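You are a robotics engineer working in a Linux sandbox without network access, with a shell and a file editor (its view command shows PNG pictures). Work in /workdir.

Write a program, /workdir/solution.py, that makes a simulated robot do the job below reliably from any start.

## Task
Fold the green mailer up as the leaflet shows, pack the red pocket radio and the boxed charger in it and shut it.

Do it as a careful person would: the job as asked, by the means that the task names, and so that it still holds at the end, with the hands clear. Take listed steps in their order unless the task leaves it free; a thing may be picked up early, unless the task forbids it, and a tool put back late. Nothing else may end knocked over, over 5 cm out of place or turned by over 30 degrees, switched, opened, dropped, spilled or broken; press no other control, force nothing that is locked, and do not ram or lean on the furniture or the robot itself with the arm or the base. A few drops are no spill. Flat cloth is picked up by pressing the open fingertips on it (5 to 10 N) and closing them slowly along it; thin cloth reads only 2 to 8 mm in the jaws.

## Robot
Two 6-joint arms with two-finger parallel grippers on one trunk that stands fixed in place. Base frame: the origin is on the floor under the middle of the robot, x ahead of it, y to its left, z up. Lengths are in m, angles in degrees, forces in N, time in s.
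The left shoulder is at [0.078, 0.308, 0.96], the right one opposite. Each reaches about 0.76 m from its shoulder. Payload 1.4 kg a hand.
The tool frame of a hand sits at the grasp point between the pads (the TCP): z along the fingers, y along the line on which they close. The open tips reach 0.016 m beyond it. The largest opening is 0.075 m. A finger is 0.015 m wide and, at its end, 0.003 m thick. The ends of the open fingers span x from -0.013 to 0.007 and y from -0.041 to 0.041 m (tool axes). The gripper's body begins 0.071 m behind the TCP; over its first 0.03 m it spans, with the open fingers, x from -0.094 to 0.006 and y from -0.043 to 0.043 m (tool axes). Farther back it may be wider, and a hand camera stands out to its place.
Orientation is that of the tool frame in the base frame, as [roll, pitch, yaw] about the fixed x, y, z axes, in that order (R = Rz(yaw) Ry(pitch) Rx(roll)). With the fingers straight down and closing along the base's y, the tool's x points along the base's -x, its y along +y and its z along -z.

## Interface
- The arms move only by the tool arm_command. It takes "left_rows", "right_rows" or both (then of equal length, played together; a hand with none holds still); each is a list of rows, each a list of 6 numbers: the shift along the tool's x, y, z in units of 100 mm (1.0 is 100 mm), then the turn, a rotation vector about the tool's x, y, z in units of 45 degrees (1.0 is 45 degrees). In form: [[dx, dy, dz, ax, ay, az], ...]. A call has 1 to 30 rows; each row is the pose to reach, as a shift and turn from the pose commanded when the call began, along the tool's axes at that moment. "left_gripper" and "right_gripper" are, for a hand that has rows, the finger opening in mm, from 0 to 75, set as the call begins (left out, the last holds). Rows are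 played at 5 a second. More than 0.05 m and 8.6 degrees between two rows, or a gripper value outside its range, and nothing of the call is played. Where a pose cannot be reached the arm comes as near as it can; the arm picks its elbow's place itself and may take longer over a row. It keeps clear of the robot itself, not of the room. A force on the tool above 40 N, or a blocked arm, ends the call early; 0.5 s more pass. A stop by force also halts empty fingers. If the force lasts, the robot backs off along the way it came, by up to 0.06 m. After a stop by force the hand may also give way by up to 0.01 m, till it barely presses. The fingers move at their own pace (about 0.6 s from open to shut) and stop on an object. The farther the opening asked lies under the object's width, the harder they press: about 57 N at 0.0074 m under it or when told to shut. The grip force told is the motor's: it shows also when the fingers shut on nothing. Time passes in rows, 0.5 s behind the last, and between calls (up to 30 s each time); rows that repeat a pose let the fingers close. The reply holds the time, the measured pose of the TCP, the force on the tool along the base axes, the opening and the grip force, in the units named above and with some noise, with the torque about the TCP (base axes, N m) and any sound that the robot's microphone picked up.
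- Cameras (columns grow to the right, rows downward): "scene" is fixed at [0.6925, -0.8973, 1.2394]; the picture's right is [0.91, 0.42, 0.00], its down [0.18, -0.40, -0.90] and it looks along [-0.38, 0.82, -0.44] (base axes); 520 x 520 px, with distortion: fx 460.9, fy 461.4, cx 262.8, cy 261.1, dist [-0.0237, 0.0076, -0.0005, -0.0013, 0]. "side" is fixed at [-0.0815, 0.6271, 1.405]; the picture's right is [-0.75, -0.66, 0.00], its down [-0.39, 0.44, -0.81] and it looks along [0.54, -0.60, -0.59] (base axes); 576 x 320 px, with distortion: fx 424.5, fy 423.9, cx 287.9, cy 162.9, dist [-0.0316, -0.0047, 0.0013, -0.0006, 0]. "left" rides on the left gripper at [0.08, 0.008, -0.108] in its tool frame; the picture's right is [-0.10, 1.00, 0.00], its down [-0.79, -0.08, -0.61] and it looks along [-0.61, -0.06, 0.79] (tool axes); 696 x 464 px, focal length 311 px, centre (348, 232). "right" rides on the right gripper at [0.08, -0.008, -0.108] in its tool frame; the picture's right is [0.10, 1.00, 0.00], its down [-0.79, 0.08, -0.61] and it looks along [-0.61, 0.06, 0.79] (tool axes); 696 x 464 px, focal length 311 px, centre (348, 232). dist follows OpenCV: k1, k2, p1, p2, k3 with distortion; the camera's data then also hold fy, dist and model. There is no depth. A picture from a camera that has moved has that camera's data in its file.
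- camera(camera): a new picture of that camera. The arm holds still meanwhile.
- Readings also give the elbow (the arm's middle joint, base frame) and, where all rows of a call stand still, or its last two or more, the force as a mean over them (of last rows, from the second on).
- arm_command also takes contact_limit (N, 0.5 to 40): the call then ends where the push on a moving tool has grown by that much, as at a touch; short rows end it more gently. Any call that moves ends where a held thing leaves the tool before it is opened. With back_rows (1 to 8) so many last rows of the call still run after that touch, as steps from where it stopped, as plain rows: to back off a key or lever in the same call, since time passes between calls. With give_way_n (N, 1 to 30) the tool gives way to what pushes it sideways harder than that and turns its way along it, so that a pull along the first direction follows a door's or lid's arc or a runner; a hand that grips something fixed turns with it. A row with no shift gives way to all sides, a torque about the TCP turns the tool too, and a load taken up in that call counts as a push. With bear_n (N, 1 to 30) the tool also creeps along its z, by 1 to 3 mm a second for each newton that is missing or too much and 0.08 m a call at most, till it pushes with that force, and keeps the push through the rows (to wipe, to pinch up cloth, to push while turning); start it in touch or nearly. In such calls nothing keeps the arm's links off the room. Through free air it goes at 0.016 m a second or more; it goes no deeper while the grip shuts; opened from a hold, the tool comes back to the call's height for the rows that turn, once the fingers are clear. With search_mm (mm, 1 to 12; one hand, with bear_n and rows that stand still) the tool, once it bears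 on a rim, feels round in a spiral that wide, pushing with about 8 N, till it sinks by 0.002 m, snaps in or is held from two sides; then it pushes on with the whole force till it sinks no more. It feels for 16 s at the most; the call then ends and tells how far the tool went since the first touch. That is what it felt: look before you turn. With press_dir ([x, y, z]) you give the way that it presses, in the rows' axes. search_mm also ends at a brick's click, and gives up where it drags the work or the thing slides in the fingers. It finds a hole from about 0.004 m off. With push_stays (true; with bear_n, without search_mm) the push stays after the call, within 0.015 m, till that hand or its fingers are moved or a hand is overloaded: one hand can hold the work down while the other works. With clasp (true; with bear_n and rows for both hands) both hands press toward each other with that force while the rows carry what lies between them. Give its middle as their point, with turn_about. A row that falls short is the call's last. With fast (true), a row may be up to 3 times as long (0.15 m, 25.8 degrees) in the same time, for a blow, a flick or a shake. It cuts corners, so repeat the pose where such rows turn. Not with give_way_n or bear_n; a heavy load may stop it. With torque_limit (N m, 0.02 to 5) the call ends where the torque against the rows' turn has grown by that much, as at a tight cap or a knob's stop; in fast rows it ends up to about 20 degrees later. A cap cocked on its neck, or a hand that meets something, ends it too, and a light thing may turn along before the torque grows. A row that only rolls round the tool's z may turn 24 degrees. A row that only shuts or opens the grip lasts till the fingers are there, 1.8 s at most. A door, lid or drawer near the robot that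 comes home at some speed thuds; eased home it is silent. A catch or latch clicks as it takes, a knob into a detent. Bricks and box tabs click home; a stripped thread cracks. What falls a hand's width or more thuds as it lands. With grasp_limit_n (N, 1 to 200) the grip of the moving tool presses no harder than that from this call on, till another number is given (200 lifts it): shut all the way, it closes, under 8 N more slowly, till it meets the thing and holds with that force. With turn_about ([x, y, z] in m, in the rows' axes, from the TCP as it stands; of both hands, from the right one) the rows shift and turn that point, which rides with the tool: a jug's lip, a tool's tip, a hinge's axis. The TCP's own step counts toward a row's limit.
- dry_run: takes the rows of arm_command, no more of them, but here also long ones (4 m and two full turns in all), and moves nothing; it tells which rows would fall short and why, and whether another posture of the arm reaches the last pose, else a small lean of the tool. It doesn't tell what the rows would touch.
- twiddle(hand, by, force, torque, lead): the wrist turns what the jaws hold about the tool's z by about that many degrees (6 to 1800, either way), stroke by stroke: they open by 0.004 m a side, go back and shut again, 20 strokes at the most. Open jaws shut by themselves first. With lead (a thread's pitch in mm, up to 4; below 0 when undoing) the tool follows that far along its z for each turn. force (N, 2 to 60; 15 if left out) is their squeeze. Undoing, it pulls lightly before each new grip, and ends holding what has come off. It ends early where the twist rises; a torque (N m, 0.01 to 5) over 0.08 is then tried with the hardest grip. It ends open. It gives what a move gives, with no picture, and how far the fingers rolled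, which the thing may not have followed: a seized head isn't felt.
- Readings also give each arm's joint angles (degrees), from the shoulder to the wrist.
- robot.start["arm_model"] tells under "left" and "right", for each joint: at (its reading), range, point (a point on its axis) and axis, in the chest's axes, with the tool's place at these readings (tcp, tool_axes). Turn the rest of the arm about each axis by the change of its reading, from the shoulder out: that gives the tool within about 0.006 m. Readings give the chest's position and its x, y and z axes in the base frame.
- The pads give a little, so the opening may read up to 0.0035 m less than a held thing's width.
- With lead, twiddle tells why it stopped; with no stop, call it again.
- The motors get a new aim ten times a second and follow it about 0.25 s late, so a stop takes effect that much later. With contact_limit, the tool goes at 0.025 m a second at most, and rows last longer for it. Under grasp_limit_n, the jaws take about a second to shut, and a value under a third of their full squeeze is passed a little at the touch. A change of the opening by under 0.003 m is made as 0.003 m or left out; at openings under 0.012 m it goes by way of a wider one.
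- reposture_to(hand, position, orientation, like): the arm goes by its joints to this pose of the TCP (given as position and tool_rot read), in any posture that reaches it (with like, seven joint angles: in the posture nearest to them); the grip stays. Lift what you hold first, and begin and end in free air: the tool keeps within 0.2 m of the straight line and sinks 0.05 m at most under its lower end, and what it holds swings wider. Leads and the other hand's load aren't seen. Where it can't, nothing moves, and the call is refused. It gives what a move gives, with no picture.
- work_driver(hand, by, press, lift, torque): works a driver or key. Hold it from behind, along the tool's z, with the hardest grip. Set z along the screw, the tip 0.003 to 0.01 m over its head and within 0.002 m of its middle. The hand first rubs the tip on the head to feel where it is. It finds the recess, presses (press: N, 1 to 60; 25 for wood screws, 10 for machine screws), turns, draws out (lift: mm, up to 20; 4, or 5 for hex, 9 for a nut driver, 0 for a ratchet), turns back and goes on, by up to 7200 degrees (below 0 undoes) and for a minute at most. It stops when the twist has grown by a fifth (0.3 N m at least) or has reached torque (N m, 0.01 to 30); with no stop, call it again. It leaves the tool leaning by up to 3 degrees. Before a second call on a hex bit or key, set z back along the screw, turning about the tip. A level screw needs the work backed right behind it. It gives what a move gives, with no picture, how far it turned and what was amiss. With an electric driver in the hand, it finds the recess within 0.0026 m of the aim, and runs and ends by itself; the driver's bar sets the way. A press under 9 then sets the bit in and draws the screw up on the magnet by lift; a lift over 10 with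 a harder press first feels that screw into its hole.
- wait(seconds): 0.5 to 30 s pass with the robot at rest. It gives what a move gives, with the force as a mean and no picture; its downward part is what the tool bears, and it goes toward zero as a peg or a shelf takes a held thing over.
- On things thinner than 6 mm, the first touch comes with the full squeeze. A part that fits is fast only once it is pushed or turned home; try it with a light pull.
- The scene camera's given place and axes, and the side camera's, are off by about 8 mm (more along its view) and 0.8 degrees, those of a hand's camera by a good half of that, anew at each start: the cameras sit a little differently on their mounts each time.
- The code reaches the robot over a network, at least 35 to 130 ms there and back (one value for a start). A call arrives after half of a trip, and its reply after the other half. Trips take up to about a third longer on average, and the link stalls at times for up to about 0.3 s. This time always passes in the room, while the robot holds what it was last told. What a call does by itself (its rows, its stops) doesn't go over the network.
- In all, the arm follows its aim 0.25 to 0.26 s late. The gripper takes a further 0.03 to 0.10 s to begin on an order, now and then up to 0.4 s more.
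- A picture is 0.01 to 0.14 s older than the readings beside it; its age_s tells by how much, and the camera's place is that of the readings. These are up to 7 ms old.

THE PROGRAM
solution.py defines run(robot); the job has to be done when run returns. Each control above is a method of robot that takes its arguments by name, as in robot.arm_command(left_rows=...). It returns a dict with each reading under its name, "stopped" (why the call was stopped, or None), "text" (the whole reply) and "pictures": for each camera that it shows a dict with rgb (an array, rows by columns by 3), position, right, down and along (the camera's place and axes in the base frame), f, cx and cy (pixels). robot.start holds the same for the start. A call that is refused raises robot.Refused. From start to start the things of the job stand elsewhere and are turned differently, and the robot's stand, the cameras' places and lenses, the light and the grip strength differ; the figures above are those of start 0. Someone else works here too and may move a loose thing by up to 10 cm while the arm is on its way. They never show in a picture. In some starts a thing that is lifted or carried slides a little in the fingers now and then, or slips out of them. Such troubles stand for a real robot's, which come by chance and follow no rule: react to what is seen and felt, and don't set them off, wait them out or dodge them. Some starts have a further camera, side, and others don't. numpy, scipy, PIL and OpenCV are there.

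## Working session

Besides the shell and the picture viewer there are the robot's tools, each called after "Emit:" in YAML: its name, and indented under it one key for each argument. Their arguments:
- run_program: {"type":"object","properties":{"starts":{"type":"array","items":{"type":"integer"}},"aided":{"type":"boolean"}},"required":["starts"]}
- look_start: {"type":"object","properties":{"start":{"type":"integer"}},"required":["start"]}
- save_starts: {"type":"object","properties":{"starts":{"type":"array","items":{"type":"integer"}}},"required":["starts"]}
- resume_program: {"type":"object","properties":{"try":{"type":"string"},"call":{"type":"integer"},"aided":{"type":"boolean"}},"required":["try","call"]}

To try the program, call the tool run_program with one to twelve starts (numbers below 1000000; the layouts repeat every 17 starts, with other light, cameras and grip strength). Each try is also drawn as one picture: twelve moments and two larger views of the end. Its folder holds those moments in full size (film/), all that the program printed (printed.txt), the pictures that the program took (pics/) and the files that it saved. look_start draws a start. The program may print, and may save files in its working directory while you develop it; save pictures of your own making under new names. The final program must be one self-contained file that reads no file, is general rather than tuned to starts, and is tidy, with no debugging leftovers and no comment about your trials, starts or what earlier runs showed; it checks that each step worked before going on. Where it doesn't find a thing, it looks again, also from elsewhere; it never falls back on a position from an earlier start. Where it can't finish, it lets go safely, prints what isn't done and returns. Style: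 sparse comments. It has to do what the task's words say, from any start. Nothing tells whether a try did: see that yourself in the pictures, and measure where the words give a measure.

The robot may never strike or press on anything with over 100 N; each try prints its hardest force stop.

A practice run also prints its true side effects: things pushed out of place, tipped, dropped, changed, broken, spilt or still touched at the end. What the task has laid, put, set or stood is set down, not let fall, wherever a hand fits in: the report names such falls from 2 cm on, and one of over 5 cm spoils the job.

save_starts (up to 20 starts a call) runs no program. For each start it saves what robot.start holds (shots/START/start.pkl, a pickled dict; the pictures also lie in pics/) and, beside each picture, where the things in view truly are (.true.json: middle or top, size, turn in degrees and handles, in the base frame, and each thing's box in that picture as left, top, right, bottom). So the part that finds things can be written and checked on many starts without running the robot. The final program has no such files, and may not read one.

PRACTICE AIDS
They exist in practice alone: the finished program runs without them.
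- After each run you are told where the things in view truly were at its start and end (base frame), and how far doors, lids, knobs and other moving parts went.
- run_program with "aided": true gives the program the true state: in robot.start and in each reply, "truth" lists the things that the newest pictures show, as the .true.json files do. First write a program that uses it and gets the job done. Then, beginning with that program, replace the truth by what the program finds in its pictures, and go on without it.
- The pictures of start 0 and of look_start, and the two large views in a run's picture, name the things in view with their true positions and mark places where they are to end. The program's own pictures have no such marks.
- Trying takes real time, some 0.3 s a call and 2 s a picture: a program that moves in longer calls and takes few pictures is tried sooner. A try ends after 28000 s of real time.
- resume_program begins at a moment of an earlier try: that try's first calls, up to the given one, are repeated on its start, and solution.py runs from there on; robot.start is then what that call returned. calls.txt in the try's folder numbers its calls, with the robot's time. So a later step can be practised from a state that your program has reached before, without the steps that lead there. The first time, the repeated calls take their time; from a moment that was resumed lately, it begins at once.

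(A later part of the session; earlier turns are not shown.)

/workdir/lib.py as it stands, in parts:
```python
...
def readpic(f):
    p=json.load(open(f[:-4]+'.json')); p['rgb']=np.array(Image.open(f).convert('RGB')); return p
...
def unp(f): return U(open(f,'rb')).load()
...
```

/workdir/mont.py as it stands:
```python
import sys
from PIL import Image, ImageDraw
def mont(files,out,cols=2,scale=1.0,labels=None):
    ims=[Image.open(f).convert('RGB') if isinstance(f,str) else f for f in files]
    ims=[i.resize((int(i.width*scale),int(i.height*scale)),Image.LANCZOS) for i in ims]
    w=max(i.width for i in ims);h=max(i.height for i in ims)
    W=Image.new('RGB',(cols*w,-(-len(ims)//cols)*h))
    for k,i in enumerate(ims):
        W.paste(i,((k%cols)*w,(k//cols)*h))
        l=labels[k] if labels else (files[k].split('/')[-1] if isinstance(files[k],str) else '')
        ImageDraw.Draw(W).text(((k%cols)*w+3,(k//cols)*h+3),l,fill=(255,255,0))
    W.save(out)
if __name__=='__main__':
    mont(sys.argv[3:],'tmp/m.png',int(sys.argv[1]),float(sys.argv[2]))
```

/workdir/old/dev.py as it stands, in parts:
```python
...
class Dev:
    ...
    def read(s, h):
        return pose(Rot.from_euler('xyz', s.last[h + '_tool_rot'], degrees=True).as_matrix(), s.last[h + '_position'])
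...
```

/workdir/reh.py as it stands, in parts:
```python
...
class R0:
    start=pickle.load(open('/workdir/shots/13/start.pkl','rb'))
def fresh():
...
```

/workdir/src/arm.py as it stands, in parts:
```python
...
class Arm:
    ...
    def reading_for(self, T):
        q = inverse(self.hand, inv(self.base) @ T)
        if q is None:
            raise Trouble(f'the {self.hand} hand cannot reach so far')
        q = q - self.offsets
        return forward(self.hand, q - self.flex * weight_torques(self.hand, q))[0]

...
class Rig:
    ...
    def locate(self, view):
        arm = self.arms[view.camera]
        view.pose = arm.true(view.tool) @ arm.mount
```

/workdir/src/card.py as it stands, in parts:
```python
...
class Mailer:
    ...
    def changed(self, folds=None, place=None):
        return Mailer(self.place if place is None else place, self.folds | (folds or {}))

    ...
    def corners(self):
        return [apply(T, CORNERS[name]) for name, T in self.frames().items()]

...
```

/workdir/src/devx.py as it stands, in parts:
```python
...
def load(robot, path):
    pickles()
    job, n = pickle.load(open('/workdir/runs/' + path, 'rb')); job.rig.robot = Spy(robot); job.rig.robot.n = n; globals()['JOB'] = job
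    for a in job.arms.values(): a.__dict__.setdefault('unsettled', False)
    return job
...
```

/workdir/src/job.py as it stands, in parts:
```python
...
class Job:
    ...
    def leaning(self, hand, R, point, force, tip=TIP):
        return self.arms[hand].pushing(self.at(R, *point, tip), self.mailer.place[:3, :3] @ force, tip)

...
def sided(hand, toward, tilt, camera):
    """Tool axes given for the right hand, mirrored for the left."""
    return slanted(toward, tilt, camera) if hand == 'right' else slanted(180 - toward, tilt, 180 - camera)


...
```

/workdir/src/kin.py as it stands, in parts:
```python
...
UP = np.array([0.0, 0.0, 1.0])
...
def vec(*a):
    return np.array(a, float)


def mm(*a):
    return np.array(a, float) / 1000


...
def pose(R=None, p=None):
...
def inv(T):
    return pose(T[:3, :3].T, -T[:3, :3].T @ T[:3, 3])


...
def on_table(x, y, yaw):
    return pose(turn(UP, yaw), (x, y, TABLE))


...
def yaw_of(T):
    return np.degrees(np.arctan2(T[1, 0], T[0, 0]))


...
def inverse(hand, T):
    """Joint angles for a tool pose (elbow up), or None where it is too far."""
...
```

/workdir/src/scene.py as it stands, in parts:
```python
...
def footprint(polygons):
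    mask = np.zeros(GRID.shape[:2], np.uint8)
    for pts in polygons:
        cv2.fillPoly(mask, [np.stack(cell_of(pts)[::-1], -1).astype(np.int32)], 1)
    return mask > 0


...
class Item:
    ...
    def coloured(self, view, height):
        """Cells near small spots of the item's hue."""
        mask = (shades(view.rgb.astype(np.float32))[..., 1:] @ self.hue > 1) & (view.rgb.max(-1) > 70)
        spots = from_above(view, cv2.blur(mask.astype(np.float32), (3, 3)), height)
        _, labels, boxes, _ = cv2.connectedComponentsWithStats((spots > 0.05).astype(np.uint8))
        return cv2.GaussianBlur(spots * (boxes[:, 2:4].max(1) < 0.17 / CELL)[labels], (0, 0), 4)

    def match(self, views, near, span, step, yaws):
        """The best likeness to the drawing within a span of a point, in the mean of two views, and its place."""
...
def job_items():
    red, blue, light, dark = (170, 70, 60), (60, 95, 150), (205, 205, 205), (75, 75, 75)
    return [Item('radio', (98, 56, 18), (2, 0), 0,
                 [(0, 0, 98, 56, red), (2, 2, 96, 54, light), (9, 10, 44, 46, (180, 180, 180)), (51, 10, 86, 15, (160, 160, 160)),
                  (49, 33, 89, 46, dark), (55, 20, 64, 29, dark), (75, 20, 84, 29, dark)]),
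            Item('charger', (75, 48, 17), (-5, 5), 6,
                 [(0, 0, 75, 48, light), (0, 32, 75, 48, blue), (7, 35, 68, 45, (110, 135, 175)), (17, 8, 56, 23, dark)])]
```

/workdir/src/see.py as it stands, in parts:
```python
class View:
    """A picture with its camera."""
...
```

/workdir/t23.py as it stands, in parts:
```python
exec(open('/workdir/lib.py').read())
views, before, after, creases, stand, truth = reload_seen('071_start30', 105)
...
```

```bash
cd /workdir && T=runs/072_start30/trace.txt; grep -E "^#(14[5-9]|15[0-9]|160|16[3-9]|17[0-7]|21[3-8]) " $T | cut -c1-230; sed -n '/^class Item/,$p' src/scene.py
```

```text
#145 travel<carry<stand_walls l n20 tip[273, 431, 915] dq[0.0, 0.3, -0.4, 0.1, 0.0, -0.1] F[0, 0, -1] w30 | r n20 tip[338, 55, 843] dq[-0.2, -0.8, -0.3, 1.2, 1.2, -0.7] F[-2, -3, 2] w30
#146 carry<stand_walls<run r n4 tip[356, 60, 809] dq[1.0, -4.0, -1.5, 2.7, 0.8, -0.5] F[-4, 1, 12] w31
#147 carry<stand_walls<run r n5 tip[357, 61, 807] dq[0.9, -3.7, -1.7, 2.5, 0.6, -0.4] F[-3, 2, 12] w31
#148 carry<stand_walls<run r n24 tip[344, -53, 827] dq[-0.5, -1.4, -1.4, -2.8, 3.6, -0.4] F[-1, -3, 6] w17
#149 carry<stand_walls<run r n4 tip[330, -51, 820] dq[-0.2, -0.9, -1.0, -1.6, 1.2, -0.6] F[0, -1, 4] w29
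#150 carry<stand_walls<run r n2 tip[357, -73, 836] dq[-0.2, 0.1, -0.6, 0.0, -0.1, -0.5] F[0, 1, 0] w28
#151 travel<overlook<check_place l n14 tip[326, 108, 890] dq[0.2, 0.5, -0.2, -0.5, 0.1, 0.2] F[-2, 2, -1] w75 | r n14 tip[321, -149, 894] dq[-0.1, -0.0, -0.3, -0.1, 0.0, 0.0] F[1, 1, -1] w75
#154 travel<carry<check_place l n14 tip[272, 430, 913] dq[-0.0, 0.2, 0.1, -0.2, -0.1, -0.1] F[-2, -1, -1] w30 | r n14 tip[261, -74, 830] dq[-0.0, -0.2, 0.2, 0.2, -0.1, -0.2] F[0, 0, 1] w30
#155 carry<check_place<stand_walls r n4 tip[292, -63, 768] dq[-0.0, 0.1, -0.3, 0.2, 0.2, 0.0] F[0, 0, 2] w30
#156 carry<check_place<stand_walls r n5 tip[293, -63, 767] dq[-0.3, 0.1, -0.1, -0.3, -0.3, -0.6] F[0, 0, 0] w2
#157 carry<check_place<stand_walls r n8 tip[322, -59, 767] dq[-0.2, 0.1, -0.1, 0.1, -0.1, -0.0] F[-2, -1, 0] w2
#158 carry<check_place<stand_walls r n4 tip[323, -57, 767] dq[-0.1, 0.2, -0.3, -0.1, -0.1, -0.4] F[-1, -1, 0] w30
#159 carry<check_place<stand_walls r n3 tip[299, -84, 827] dq[-0.3, 0.2, 0.6, -0.8, -0.1, -0.6] F[1, 0, -1] w30
#160 travel<overlook<check_place l n14 tip[289, 107, 892] dq[0.2, 0.2, -0.3, -0.1, 0.1, 0.3] F[-1, 1, 0] w75 | r n14 tip[282, -159, 892] dq[0.1, 0.3, -0.4, 0.2, -0.1, 0.0] F[0, 1, -2] w75
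#163 retire<fold<repeat l n6 tip[323, 259, 889] dq[0.1, -0.4, 0.6, -0.4, 0.1, 0.2] F[-3, 1, -1] w75 | r n6 tip[322, -319, 890] dq[0.3, 0.6, -0.6, 0.2, 0.1, 0.3] F[-3, 2, -1] w75
#164 pin<pin_base<fold r n9 tip[370, -64, 820] dq[-0.1, -0.1, 0.2, -0.3, -0.1, -0.2] F[3, 1, 0] w0
#165 pin<pin_base<fold r n12 tip[370, -64, 744] dq[-0.3, -5.8, -2.9, -7.3, -3.2, 0.9] F[-3, -3, 25] w0
#166 ear<fold<repeat l n19 tip[473, 86, 745] dq[-0.7, -0.3, -0.1, -0.5, 0.7, -0.2] F[1, 2, 2] w0
#167 sweep<ear<fold l n6 tip[438, 95, 747] dq[-0.2, -0.0, -0.2, -1.0, 0.5, -0.1] F[3, 0, 1] w0
#168 sweep<ear<fold l n3 tip[422, 92, 751] dq[-0.0, 0.1, 0.3, -1.4, 1.0, 0.4] F[3, 0, -4] w0
#169 sweep<ear<fold l n3 tip[420, 91, 757] dq[0.0, 0.3, 0.1, -0.3, 1.4, 0.3] F[3, 0, -4] w0
#170 sweep<ear<fold l n3 tip[414, 84, 766] dq[-0.3, 0.3, 0.4, -0.4, 1.6, -0.0] F[2, 1, -2] w0
#171 sweep<ear<fold l n4 tip[407, 63, 773] dq[-0.1, 0.1, 0.2, 0.1, 0.8, -0.0] F[0, 1, -1] w0
#172 sweep<ear<fold l n4 tip[407, 48, 769] dq[-0.2, -0.0, 0.1, 0.6, 0.1, -0.4] F[-1, 1, 0] w0
#173 sweep<ear<fold l n4 tip[413, 34, 762] dq[0.2, -0.1, -0.1, 1.2, 0.3, -0.1] F[-2, 2, 1] w0
#174 ear<fold<repeat l n3 tip[424, 25, 761] dq[0.0, -0.1, -0.4, 1.4, -0.4, -0.1] F[-1, 1, 1] w0
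#175 ear<fold<repeat l n11 tip[394, 138, 808] dq[0.2, -0.1, 0.3, -0.1, 0.3, 0.2] F[3, 0, -4] w0
#176 ear<fold<repeat l n10 tip[304, 101, 754] dq[-4.4, -4.9, -0.2, 8.9, -2.0, -4.9] F[0, 0, -1] w0
#213 sweep<ear<fold r n4 tip[412, -108, 770] dq[-0.3, 0.0, 0.6, 0.0, 0.3, -0.1] F[0, 0, 0] w0
#214 sweep<ear<fold r n3 tip[419, -95, 763] dq[-0.1, 0.1, 0.5, 0.4, -0.1, -0.0] F[-1, -1, 1] w0
#215 ear<fold<repeat r n3 tip[427, -87, 760] dq[0.1, -0.0, 0.1, 1.2, -0.0, -0.1] F[-2, -1, 1] w0
#216 ear<fold<repeat r n11 tip[401, -198, 811] dq[-0.0, -0.2, 0.0, 0.2, 0.1, -0.2] F[0, 0, 0] w0
#217 ear<fold<repeat r n8 tip[303, -148, 747] dq[-1.9, -1.5, -0.4, 4.3, -1.0, -1.4] F[0, 0, 0] w0
class Item:
    """A small box on the table: its size in mm, its hue, a rough drawing of its top, and its place with x along its length."""
    LIKENESS = 0.47

    def __init__(self, name, size, hue, border, drawing):
        self.name, self.size, self.hue, self.place = name, vec(*size), vec(*hue), None
        top = np.zeros((size[1], size[0], 3), np.float32)
        for x0, y0, x1, y1, colour in drawing:
            top[y0:y1, x0:x1] = colour
        self.top = cv2.copyMakeBorder(top, *[border] * 4, cv2.BORDER_CONSTANT, value=(175, 175, 170))

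    def corners(self, place):
        return apply(place, vec((1, 1, 0), (-1, 1, 0), (-1, -1, 0), (1, -1, 0)) * self.size / 2000)

    def apart(self, distance, place):
        """The least value of a map of distances under the item at a place."""
        corners = self.corners(place)
        return distance[cell_of((corners[:, None] + corners) / 2)].min()

    def coloured(self, view, height):
        """Cells near small spots of the item's hue."""
        mask = (shades(view.rgb.astype(np.float32))[..., 1:] @ self.hue > 1) & (view.rgb.max(-1) > 70)
        spots = from_above(view, cv2.blur(mask.astype(np.float32), (3, 3)), height)
        _, labels, boxes, _ = cv2.connectedComponentsWithStats((spots > 0.05).astype(np.uint8))
        return cv2.GaussianBlur(spots * (boxes[:, 2:4].max(1) < 0.17 / CELL)[labels], (0, 0), 4)

    def match(self, views, near, span, step, yaws):
        """The best likeness to the drawing within a span of a point, in the mean of two views, and its place."""
        top = shades(cv2.resize(self.top, tuple(2 * round(n / step / 2000 - 0.5) + 1 for n in self.top.shape[1::-1]), interpolation=cv2.INTER_AREA))
        top -= top.mean((0, 1))
        half, size = int((span + 0.06) / step), top.shape[1::-1]
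        line = np.arange(-half, half + 1) * step
        pts = np.stack(np.meshgrid(line, line, [0]), -1)[:, :, 0] + near
        patches = [shades(view.flattened(pts, step)) for view in views]
        inside, best = np.hypot(*np.meshgrid(line, line)) < span, (-1.0, 0, 0, 0)
        for yaw in yaws:
            scores = []
            for patch in patches:
                patch = cv2.warpAffine(patch, cv2.getRotationMatrix2D((half, half), yaw, 1), patch.shape[:2])
                spread = (cv2.blur(patch * patch, size) - cv2.blur(patch, size) ** 2).sum(-1) + 0.004
                product = sum(cv2.filter2D(patch[..., k], -1, top[..., k]) for k in range(3))
                scores.append(product / np.sqrt(spread * np.sum(top * top) * size[0] * size[1]))
            score = np.sort(scores, 0)[-2:].mean(0) * inside
            i, j = np.unravel_index(score.argmax(), score.shape)
            best = max(best, (score[i, j], yaw, line[j], line[i]))
        return best[0], pose(turn(UP, best[1]), near) @ pose(p=(*best[2:], 0))

    def find(self, views, region, level=0.0):
        """Seek the item, lying at a level in mm, where it was and at the spots of its hue in a region; tells whether it is seen."""
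        height = (level + self.size[2]) / 1000
        marks = [self.coloured(view, height) for view in views]
        votes, best = np.sum(marks, 0) * region, self.LIKENESS
        guesses = [] if self.place is None else [(views, vec(*self.place[:2, 3], TABLE), 0.02)]
        while len(guesses) < 5 and votes.max() > 0.03:
            cell = np.unravel_index(votes.argmax(), votes.shape)
            guesses.append(([view for view, mark in zip(views, marks) if mark[cell] > 0.2 * votes[cell] / len(views)], GRID[cell], 0.07))
            votes = votes * (np.linalg.norm(GRID - GRID[cell], axis=-1) > 0.09)
        self.scores = []  #D
        for showing, near, span in guesses:
            top = self.match(showing, near + height * UP, span, 0.003, range(0, 360, 12))[1]
            likeness, top = self.match(showing, top[:3, 3], 0.009, 0.001, yaw_of(top) + np.arange(-10, 11, 2))
            self.scores.append(round(float(likeness), 2))  #D
            if likeness > best and region[cell_of(top[:3, 3])]:
                best, self.place = likeness, on_table(*top[:2, 3], yaw_of(top))
        return best > self.LIKENESS


def job_items():
    red, blue, light, dark = (170, 70, 60), (60, 95, 150), (205, 205, 205), (75, 75, 75)
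    return [Item('radio', (98, 56, 18), (2, 0), 0,
                 [(0, 0, 98, 56, red), (2, 2, 96, 54, light), (9, 10, 44, 46, (180, 180, 180)), (51, 10, 86, 15, (160, 160, 160)),
                  (49, 33, 89, 46, dark), (55, 20, 64, 29, dark), (75, 20, 84, 29, dark)]),
            Item('charger', (75, 48, 17), (-5, 5), 6,
                 [(0, 0, 75, 48, light), (0, 32, 75, 48, blue), (7, 35, 68, 45, (110, 135, 175)), (17, 8, 56, 23, dark)])]
```

```bash
cd /workdir && cat >> lib.py <<'E'
def pic_of(run, n):
    calls = [int(l.split()[0]) for l in open(f'/workdir/runs/{run}/calls.txt') if 'camera' in l]
    fs = sorted(glob.glob(f'/workdir/runs/{run}/pics/*.png'), key=lambda f: int(os.path.basename(f).split('_')[0]))
    return dict(zip(calls[::-1], fs[::-1]))[n]
E
cat > pics.py <<'E'
import sys, glob, os
from mont import mont
run = sys.argv[1]
calls = [int(l.split()[0]) for l in open(f'/workdir/runs/{run}/calls.txt') if 'camera' in l]
fs = sorted(glob.glob(f'/workdir/runs/{run}/pics/*.png'), key=lambda f: int(os.path.basename(f).split('_')[0]))
of = dict(zip(calls[::-1], fs[::-1]))
if len(sys.argv) == 2: print(sorted((k, os.path.basename(v)[-9:-4]) for k, v in of.items()))
else: os.system(f"python3 mont.py {sys.argv[2]} {sys.argv[3]} " + ' '.join(of[int(n)] for n in sys.argv[4:]))
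E
python3 pics.py 072_start30 | cut -c1-900; python3 pics.py 072_start30 3 0.7 409 430 432 433 434 435
```

```text
[(82, 'scene'), (105, '_left'), (106, 'right'), (120, '_left'), (121, 'right'), (143, '_left'), (144, 'right'), (152, '_left'), (153, 'right'), (161, '_left'), (162, 'right'), (184, '_left'), (185, 'right'), (202, '_left'), (203, 'right'), (225, '_left'), (226, 'right'), (249, '_left'), (250, 'right'), (285, '_left'), (286, 'right'), (313, '_left'), (326, '_left'), (327, 'right'), (362, '_left'), (363, 'right'), (379, 'right'), (390, '_left'), (391, 'right'), (394, 'right'), (409, 'right'), (411, '_left'), (412, 'right'), (415, '_left'), (430, '_left'), (432, '_left'), (433, 'right'), (434, '_left'), (435, 'right'), (438, 'right'), (440, 'right'), (442, 'right'), (445, '_left'), (447, '_left'), (450, '_left'), (452, '_left'), (455, '_left'), (457, '_left'), (460, '_left'), (462, '_left'), (465, 'right'), (467, 'right'), (470, 'right'), (472, 'right'), (475, 'right'), (477, 'right'), (480
```

View /workdir/tmp/m.png

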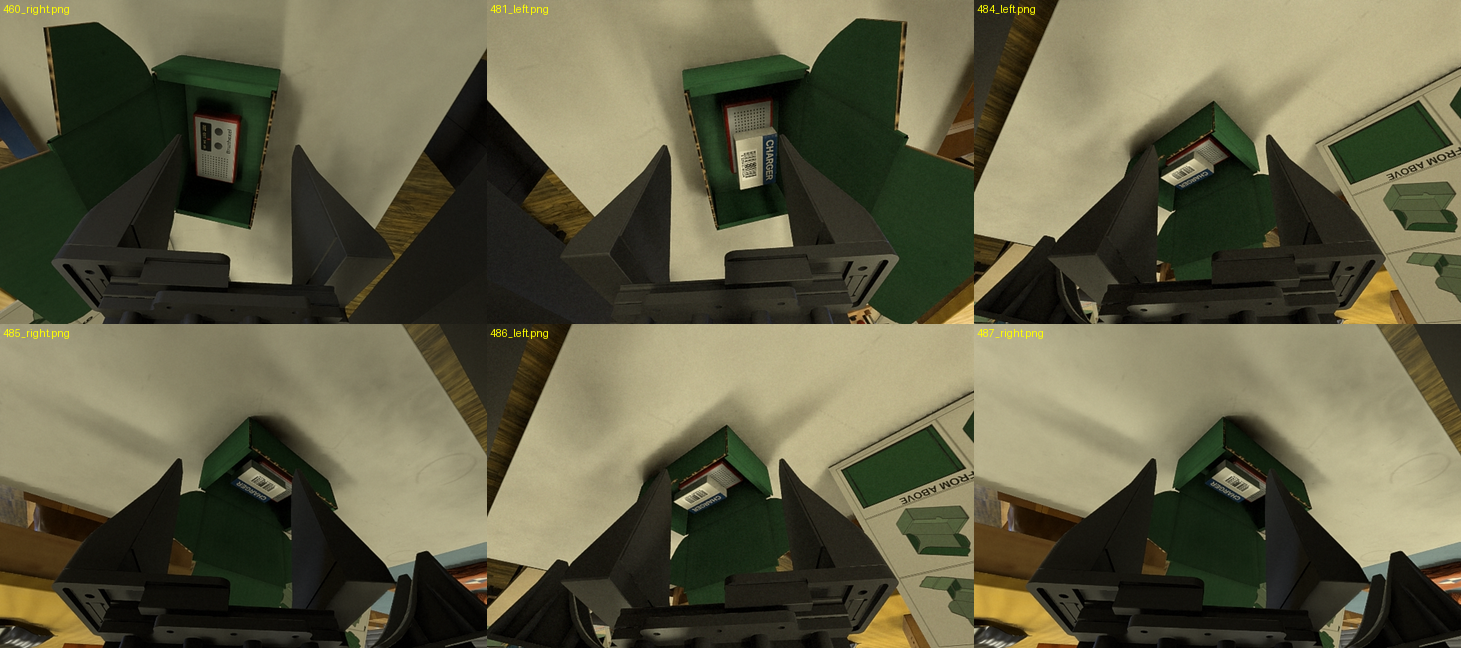

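```bash
cd /workdir && grep -E "^#(176|217) " runs/072_start30/texts.txt | cut -c1-700;  T=runs/072_start30/trace.txt; grep -E "^#(14[0-4]|18[6-9]|19[0-2]|20[4-8]|22[7-9]|23[0-3]) " $T | cut -c1-200; ls runs/072_start30/film; grep -E "^(145|176|217) " runs/072_start30/calls.txt
```

```text
#176 'time: 344.0\nleft_position: [0.301, 0.108, 0.7617]\nleft_tool_rot: [-128.3, 3.8, -167.8]\nleft_force: [-0.1, 0.4, -1.1]\nleft_moment: [0.04, -0.04, -0.03]\nleft_grip_width: 0.0\nleft_finger_force: 34.8\nleft_joint angles: [12.8, 34.2, 0.0, 148.2, -33.1, 46.1, 35.8]\nleft_elbow: [0.224, 0.263, 1.1778]\nright_position: [0.3692, -0.0689, 0.7567]\nright_tool_rot: [158.8, 15.9, 163.1]\nright_force: [-0.9, -0.1, 1'
#217 'time: 419.0\nleft_position: [0.3741, -0.0065, 0.7696]\nleft_tool_rot: [-155.5, 19.8, -166.4]\nleft_force: [-0.1, 0.1, 1.1]\nleft_moment: [-0.05, -0.04, 0.01]\nleft_grip_width: 0.0\nleft_finger_force: 38.7\nleft_joint angles: [40.0, 34.4, 0.0, 117.3, -2.9, 90.2, 49.2]\nleft_elbow: [0.1899, 0.191, 1.1781]\nright_position: [0.3032, -0.1604, 0.7507]\nright_tool_rot: [129.5, -2.7, 164.0]\nright_force: [0.4, -0.5,'
#140 unpin<front_wall<repeat r n11 tip[406, -16, 845] dq[-0.2, -0.2, 0.1, 0.0, -0.3, 0.1] F[-1, 0, -2] w0
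#141 front_wall<repeat<stand_walls l n3 tip[397, 183, 872] dq[0.1, 0.3, -0.9, 0.5, 0.1, -0.2] F[0, -1, 0] w75 | r n3 tip[345, 37, 850] dq[0.3, -0.1, 0.1, -0.2, 0.1, 0.3] F[-3, -4, -2] w75
#142 stand_off<walls_reach<<lambda> l n9 tip[383, 168, 879] dq[0.1, -0.0, 0.3, -0.5, 0.0, 0.3] F[-2, 0, -1] w75 | r n9 tip[362, -221, 911] dq[0.0, -0.3, 0.1, 0.1, 0.0, 0.1] F[4, 0, 1] w75
#186 retire<fold<repeat l n6 tip[324, 260, 890] dq[0.1, -0.4, 0.4, -0.1, 0.0, -0.1] F[2, 0, 0] w74 | r n6 tip[325, -320, 890] dq[-0.1, 0.3, -0.3, 0.1, -0.1, -0.0] F[2, 1, 0] w75
#187 pin<pin_base<fold r n9 tip[373, -63, 820] dq[0.0, 0.0, 0.0, -0.0, -0.0, -0.1] F[-1, -1, 1] w0
#188 pin<pin_base<fold r n12 tip[373, -62, 744] dq[-0.0, -5.8, -3.1, -7.1, -2.9, 1.2] F[-1, -4, 24] w0
#189 ear<fold<repeat l n16 tip[300, 87, 742] dq[-0.9, -0.5, 0.5, 1.3, -0.1, 0.0] F[1, 7, 6] w0
#190 sweep<ear<fold l n7 tip[334, 97, 750] dq[0.1, 0.3, 0.0, 0.7, -0.2, 0.0] F[-1, 0, 0] w0
#191 sweep<ear<fold l n3 tip[343, 96, 755] dq[0.1, 0.5, -0.1, 1.4, 0.1, -0.2] F[-2, 0, -2] w0
#192 sweep<ear<fold l n2 tip[345, 92, 757] dq[0.0, 0.5, 0.2, 0.9, 0.5, 0.1] F[-1, 1, -1] w0
#204 retire<fold<repeat l n6 tip[327, 262, 890] dq[-0.1, -0.4, 0.4, -0.1, -0.1, -0.1] F[4, -2, 1] w75 | r n6 tip[328, -319, 891] dq[-0.2, 0.3, -0.5, 0.3, -0.1, -0.0] F[0, 0, 1] w74
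#205 pin<pin_base<fold l n10 tip[375, 2, 822] dq[0.3, -0.2, -0.0, 0.0, 0.1, 0.2] F[3, -1, 0] w0
#206 pin<pin_base<fold l n13 tip[374, 1, 745] dq[0.2, -6.4, -3.2, -7.9, -2.8, 1.5] F[-2, 3, 23] w0
#207 ear<fold<repeat r n17 tip[475, -145, 742] dq[-0.5, -0.2, -0.6, 0.6, 0.3, -0.2] F[-4, -1, 5] w0
#208 sweep<ear<fold r n6 tip[442, -154, 745] dq[-0.0, 0.1, -0.1, -0.7, 0.5, -0.0] F[2, 0, -2] w0
#227 retire<fold<repeat l n6 tip[346, 275, 891] dq[-0.3, 0.2, -0.4, 0.1, 0.1, -0.4] F[0, 0, 1] w75 | r n6 tip[321, -306, 889] dq[-0.1, -0.1, 0.3, -0.0, -0.0, 0.2] F[-2, 2, -1] w75
#228 pin<pin_base<fold l n10 tip[383, 14, 819] dq[0.0, 0.2, 0.0, -0.5, 0.0, 0.1] F[-2, 4, 0] w0
#229 pin<pin_base<fold l n13 tip[380, 13, 743] dq[0.1, -6.3, -2.8, -8.1, -3.4, 1.4] F[-2, 1, 24] w0
#230 ear<fold<repeat r n16 tip[303, -132, 743] dq[-0.9, -0.3, 0.9, -0.0, -0.2, 0.4] F[-1, -10, 9] w0
#231 sweep<ear<fold r n7 tip[336, -144, 749] dq[0.3, 0.3, 0.3, 0.4, 0.2, 0.1] F[-1, 0, 0] w0
#232 sweep<ear<fold r n3 tip[346, -144, 755] dq[0.1, 0.4, 0.1, 1.2, 0.5, -0.1] F[-1, 0, -1] w0
#233 sweep<ear<fold r n2 tip[350, -138, 760] dq[0.0, 0.3, 0.0, 1.0, 0.4, 0.1] F[-1, -2, -1] w0
00_167s.png
01_191s.png
02_228s.png
03_268s.png
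04_316s.png
05_370s.png
06_434s.png
07_509s.png
08_599s.png
09_707s.png
10_831s.png
11_964s.png
145 283.9 s arm_command
176 344.0 s arm_command
217 419.0 s arm_command
```

```bash
cd /workdir && grep -E "^#(290|296) " runs/072_start30/texts.txt | cut -c1-100; python3 - <<'E'
exec(open('/workdir/lib.py').read())
import pickle
st=pickle.load(open('shots/13/start.pkl','rb')) if os.path.exists('shots/13/start.pkl') else None
print([j['range'] for j in st['arm_model']['right']['joints']] if st and 'joints' in st['arm_model']['right'] else st['arm_model']['right'])
job,n=unp('runs/072_start30/ck_7.pkl')
job.mailer=job.mailer.changed(place=on_table(.398,-.021,-94))
for n,h,k,lvl in ((409,'right',0,2.7),(409,'right',1,20.7),(430,'left',1,20.7),(432,'left',1,20.7),(433,'right',1,20.7),(411,'left',1,20.7),(412,'right',1,20.7),(411,'left',0,2.7),(412,'right',0,2.7),(390,'left',0,2.7),(391,'right',0,2.7),(390,'left',1,20.7)):
    v=View(readpic(pic_of('072_start30',n)),h); v.tool=v.pose@inv(job.arms[h].stated_mount); job.rig.locate(v); it=job.items[k]
    floor=footprint([job.mailer.corners()[0]])
    print(n,it.name,round(float((it.coloured(v,(lvl+it.size[2])/1000)*floor).sum()),2))
for hd in (168,174,180,186):
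    R=sided('right',hd,46,hd); T=job.leaning('right',R,vec(98,-1,57),-13*UP,mm(-28,0,-8)); print(hd,inverse('right',job.arms['right'].reading_for(T)).round())
E
```

```text
#290 'time: 560.6\nleft_position: [0.2982, 0.1138, 0.9091]\nleft_tool_rot: [179.6, 13.2, 141.3]\nlef
#296 'time: 567.1\nleft_position: [0.2982, 0.1138, 0.9091]\nleft_tool_rot: [179.6, 13.2, 141.3]\nlef
{'at': [28.3, 11.8, 0.0, 81.58, 86.77, 89.82, 28.21], 'range': [[-148.0, 173.0], [-88.0, 118.0], [0.0, 0.0], [2.0, 175.0], [-88.0, 88.0], [2.0, 178.0], [-118.0, 118.0]], 'point': [[0.06, -0.3, -0.0409], [0.0776, -0.2905, 0.0], [0.0776, -0.2905, 0.0], [0.1251, -0.2649, 0.2584], [0.3436, -0.1473, 0.3039], [0.3782, -0.1286, 0.2298], [0.3433, -0.1473, 0.1946]], 'axis': [[0.0, 0.0, 1.0], [-0.4741, 0.8805, 0.0], [0.0, 0.0, 0.0], [-0.4741, 0.8805, 0.0], [-0.4741, 0.8805, 0.0], [-0.8805, -0.4741, 0.0025], [-0.0037, 0.0016, -1.0]], 'slides': [False, False, False, False, False, False, False], 'tcp': [0.2988, -0.1472, 0.0637], 'tool_axes': [[-1.0, -0.0016, 0.0037], [-0.0016, 1.0, 0.0016], [-0.0037, 0.0016, -1.0]]}
409 radio 4.65
409 charger 0.0
430 charger 0.0
432 charger 0.0
433 charger 0.0
411 charger 0.0
412 charger 0.0
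411 radio 7.54
412 radio 4.61
390 radio 0.0
391 radio 0.0
390 charger 0.0
168 [ 12.  36. 136.  -5.  57. 130.]
174 [ 11.  37. 131.   2.  55. 121.]
180 [ 10.  39. 126.  11.  53. 112.]
186 [ 10.  42. 120.  19.  53. 103.]
```

```bash
cd /workdir && sed -n '1,/^class Item/p' src/scene.py; python3 - <<'E'
exec(open('/workdir/lib.py').read())
im=np.array(Image.open(pic_of('072_start30',430)).convert('RGB'))
print(im[200:260:8,398:412:3].reshape(-1,3).tolist()); print(im[100,550],im[230,375], im[50,350])
E
```

```text
def cell_of(points):
    index = np.round((np.asarray(points)[..., :2] - GRID[0, 0, :2]) / CELL).astype(int)
    return tuple(np.moveaxis(np.clip(index, 0, np.array(GRID.shape[:2]) - 1), -1, 0))


def footprint(polygons):
    mask = np.zeros(GRID.shape[:2], np.uint8)
    for pts in polygons:
        cv2.fillPoly(mask, [np.stack(cell_of(pts)[::-1], -1).astype(np.int32)], 1)
    return mask > 0


def distance_from(mask):
    return CELL * cv2.distanceTransform((~mask).astype(np.uint8), cv2.DIST_L2, 5)


class Table:
    """The edges of the top: of the cells that have the colour found round the blank."""

    def __init__(self, views, mailer):
        blank, votes = distance_from(footprint(mailer.corners())), 0
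        for view in views:
            rgb = cv2.GaussianBlur(view.rgb.astype(np.float32), (0, 0), 1)
            rgb = np.stack([from_above(view, rgb[..., k]) for k in range(3)], -1)
            sample = (blank < 0.15) & (from_above(view, view.plain) > 0.9)
            if sample.sum() > 200:
                ratio = np.log((rgb + 1) / np.median(rgb[sample], 0))
                votes = votes + ((np.ptp(ratio, axis=-1) < 0.09) & (np.abs(ratio[..., 1]) < 0.6))
        labels = label(cv2.morphologyEx((votes >= 2).astype(np.uint8), cv2.MORPH_OPEN, np.ones((3, 3), np.uint8)) | (blank < 0.02))[0]
        top = labels == labels[cell_of(mailer.place[:3, 3])]
        x, y = GRID[:, 0, 0], GRID[0, :, 1]
        self.near = np.percentile(x[top.argmax(0)][top.any(0)], 35)
        gaps = ~top[:, top.any(0)] & (x[:, None] > self.near + 0.3) | (x[:, None] > 1.0)
        self.far = np.percentile(x[gaps.argmax(0)], 70)
        band = top[(x > self.near + 0.02) & (x < self.near + 0.3) & top.any(1)]
        self.right, self.left = np.percentile(y[band.argmax(1)], 25), np.percentile(y[::-1][band[:, ::-1].argmax(1)], 60)

    def margin(self, points):
        x, y = points[..., 0], points[..., 1]
        return np.min([x - self.near, self.far - x, y - self.right, self.left - y], 0)


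class Stand:
    """The leaflet's stand, placed by the right end of its foot."""
    WIDTH, DEPTH, HEIGHT, BORDER = 0.42, 0.193, 0.265, 0.012

    def __init__(self, x, y, yaw):
        self.place = on_table(x, y, yaw)

    def sides(self, extra):
        """The slope and the two ends, grown by some extra."""
        end = vec((-extra, 0, 0), (self.DEPTH, 0, 0), (self.DEPTH, 0, self.HEIGHT + extra))
        right, left = (apply(self.place, end + (0, y, 0)) for y in (-extra, self.WIDTH + extra))
        return [right, left, np.array([right[0], right[2], left[2], left[0]])]

    def clearance(self, points):
        x, y, z = np.moveaxis(apply(inv(self.place), points), -1, 0)
        ahead = (z * self.DEPTH - x * self.HEIGHT) / np.hypot(self.DEPTH, self.HEIGHT)
        sides = np.stack([ahead, x - self.DEPTH, -y, y - self.WIDTH, z - self.HEIGHT])
        return np.linalg.norm(np.maximum(sides, 0), axis=0) + np.minimum(sides.max(0), 0)


def find_stand(views, mailer):
    """The slope on which the leaflet's green figures lie alike in all pictures, or None."""
    along, up = np.meshgrid(np.arange(-0.7, 0.7, 0.01), np.arange(0.02, 0.2, 0.01), indexing='ij')
    slope = np.stack([up * Stand.DEPTH / Stand.HEIGHT, along, up], -1)
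    marks = []
    for view in views:
        free = cv2.dilate(view.silhouette(mailer), np.ones((15, 15), np.uint8)) == 0
        figure = cv2.GaussianBlur((view.green & free).astype(np.float32), (0, 0), 2)
        if figure.sum() > 800:
            marks.append((view, figure, (view.rgb[..., 1] > 45) * (1 - figure)))
    if len(marks) < 2:
        return None

    def agreement(x, yaw):
        pts = apply(on_table(x, 0.25, yaw), slope)
        green, other = np.moveaxis([[view.sample(image, view.project(pts)) for image in images] for view, *images in marks], 1, 0)
        return (green.sum(0) ** 2 - (green ** 2).sum(0) - 0.75 * green.sum(0) * other.sum(0)) / (1 + (green + other).sum(0))

    x, yaw = 0.6, 0.0
    for xs, yaws in ((np.arange(-0.26, 0.2, 0.015), range(-21, 22, 7)), (np.arange(-0.012, 0.013, 0.004), np.arange(-6, 7, 1.5))):
        x, yaw = max(((x + dx, yaw + d) for dx in xs for d in yaws), key=lambda p: agreement(*p).clip(0).sum())
    profile = agreement(x, yaw).clip(0).sum(1)
    span = int(round((Stand.WIDTH - 2 * Stand.BORDER) / 0.01))
    first = np.convolve(np.minimum(profile, 0.25 * profile.max()), np.ones(span), 'valid').argmax()
    return Stand(*apply(on_table(x, 0.25, yaw), (0, along[first, 0] - Stand.BORDER, 0))[:2], yaw)


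def shades(rgb):
    """Brightness and two hues, free of the light's strength and cast but for a constant."""
    r, g, b = cv2.split(np.log(rgb + 25.0))
    return cv2.merge([(r + g + b) / 3, r - g, b - g])


class Item:
[[23, 42, 59], [21, 32, 37], [81, 86, 75], [74, 82, 73], [17, 36, 48], [23, 37, 43], [154, 154, 138], [16, 28, 32], [60, 63, 53], [15, 31, 42], [24, 35, 43], [137, 136, 119], [144, 141, 119], [142, 141, 125], [16, 33, 42], [18, 32, 43], [80, 79, 63], [144, 139, 123], [25, 33, 31], [16, 32, 46], [12, 27, 34], [109, 108, 93], [127, 121, 100], [148, 146, 127], [16, 31, 45], [51, 55, 49], [32, 32, 18], [55, 56, 48], [143, 140, 124], [16, 31, 44], [43, 47, 40], [31, 31, 22], [79, 82, 69], [132, 133, 121], [16, 31, 43], [23, 28, 29], [91, 91, 77], [93, 91, 80], [19, 27, 26], [13, 29, 40]]
[25 42 18] [78 71 48] [130 123  91]
```

```bash
cd /workdir && cat > t24.py <<'E'
exec(open('/workdir/lib.py').read())
job,n=unp('runs/072_start30/ck_7.pkl')
job.mailer=job.mailer.changed(place=on_table(.398,-.021,-94))
for n,h,k,lvl in ((409,'right',0,2.7),(409,'right',1,20.7),(430,'left',1,20.7),(432,'left',1,20.7),(433,'right',1,20.7),(411,'left',1,20.7),(412,'right',1,20.7),(411,'left',0,2.7),(412,'right',0,2.7),(390,'left',0,2.7),(391,'right',0,2.7),(390,'left',1,20.7)):
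    v=View(readpic(pic_of('072_start30',n)),h); v.tool=v.pose@inv(job.arms[h].stated_mount); job.rig.locate(v); it=job_items()[k]
    if k: it.top=it.top[6:-6,6:-6]
    near=job.mailer.place[:3,3]+(lvl+it.size[2])/1000*UP
    top=it.match([v],near,0.05,0.003,range(0,360,12))[1]
    sc,top=it.match([v],top[:3,3],0.009,0.001,yaw_of(top)+np.arange(-10,11,2))
    print(n,it.name,round(sc,2),top[:2,3]*1000,round(yaw_of(top)))
E
python3 t24.py
```

```text
409 radio 0.7 [406.89 -12.92] -94
409 charger 0.4 [362.4   12.73] -4
430 charger 0.56 [408.44 -36.17] -94
432 charger 0.63 [408.44 -36.17] -94
433 charger 0.65 [406.44 -36.04] -94
411 charger 0.44 [410.49 -17.28] -94
412 charger 0.44 [418.16  30.94] -102
411 radio 0.72 [406.89 -12.92] -94
412 radio 0.71 [406.96 -11.92] -94
390 radio 0.27 [412.75 -71.41] -66
391 radio 0.29 [415.62 -55.22] -54
390 charger 0.33 [403.24 -66.8 ] -96
```

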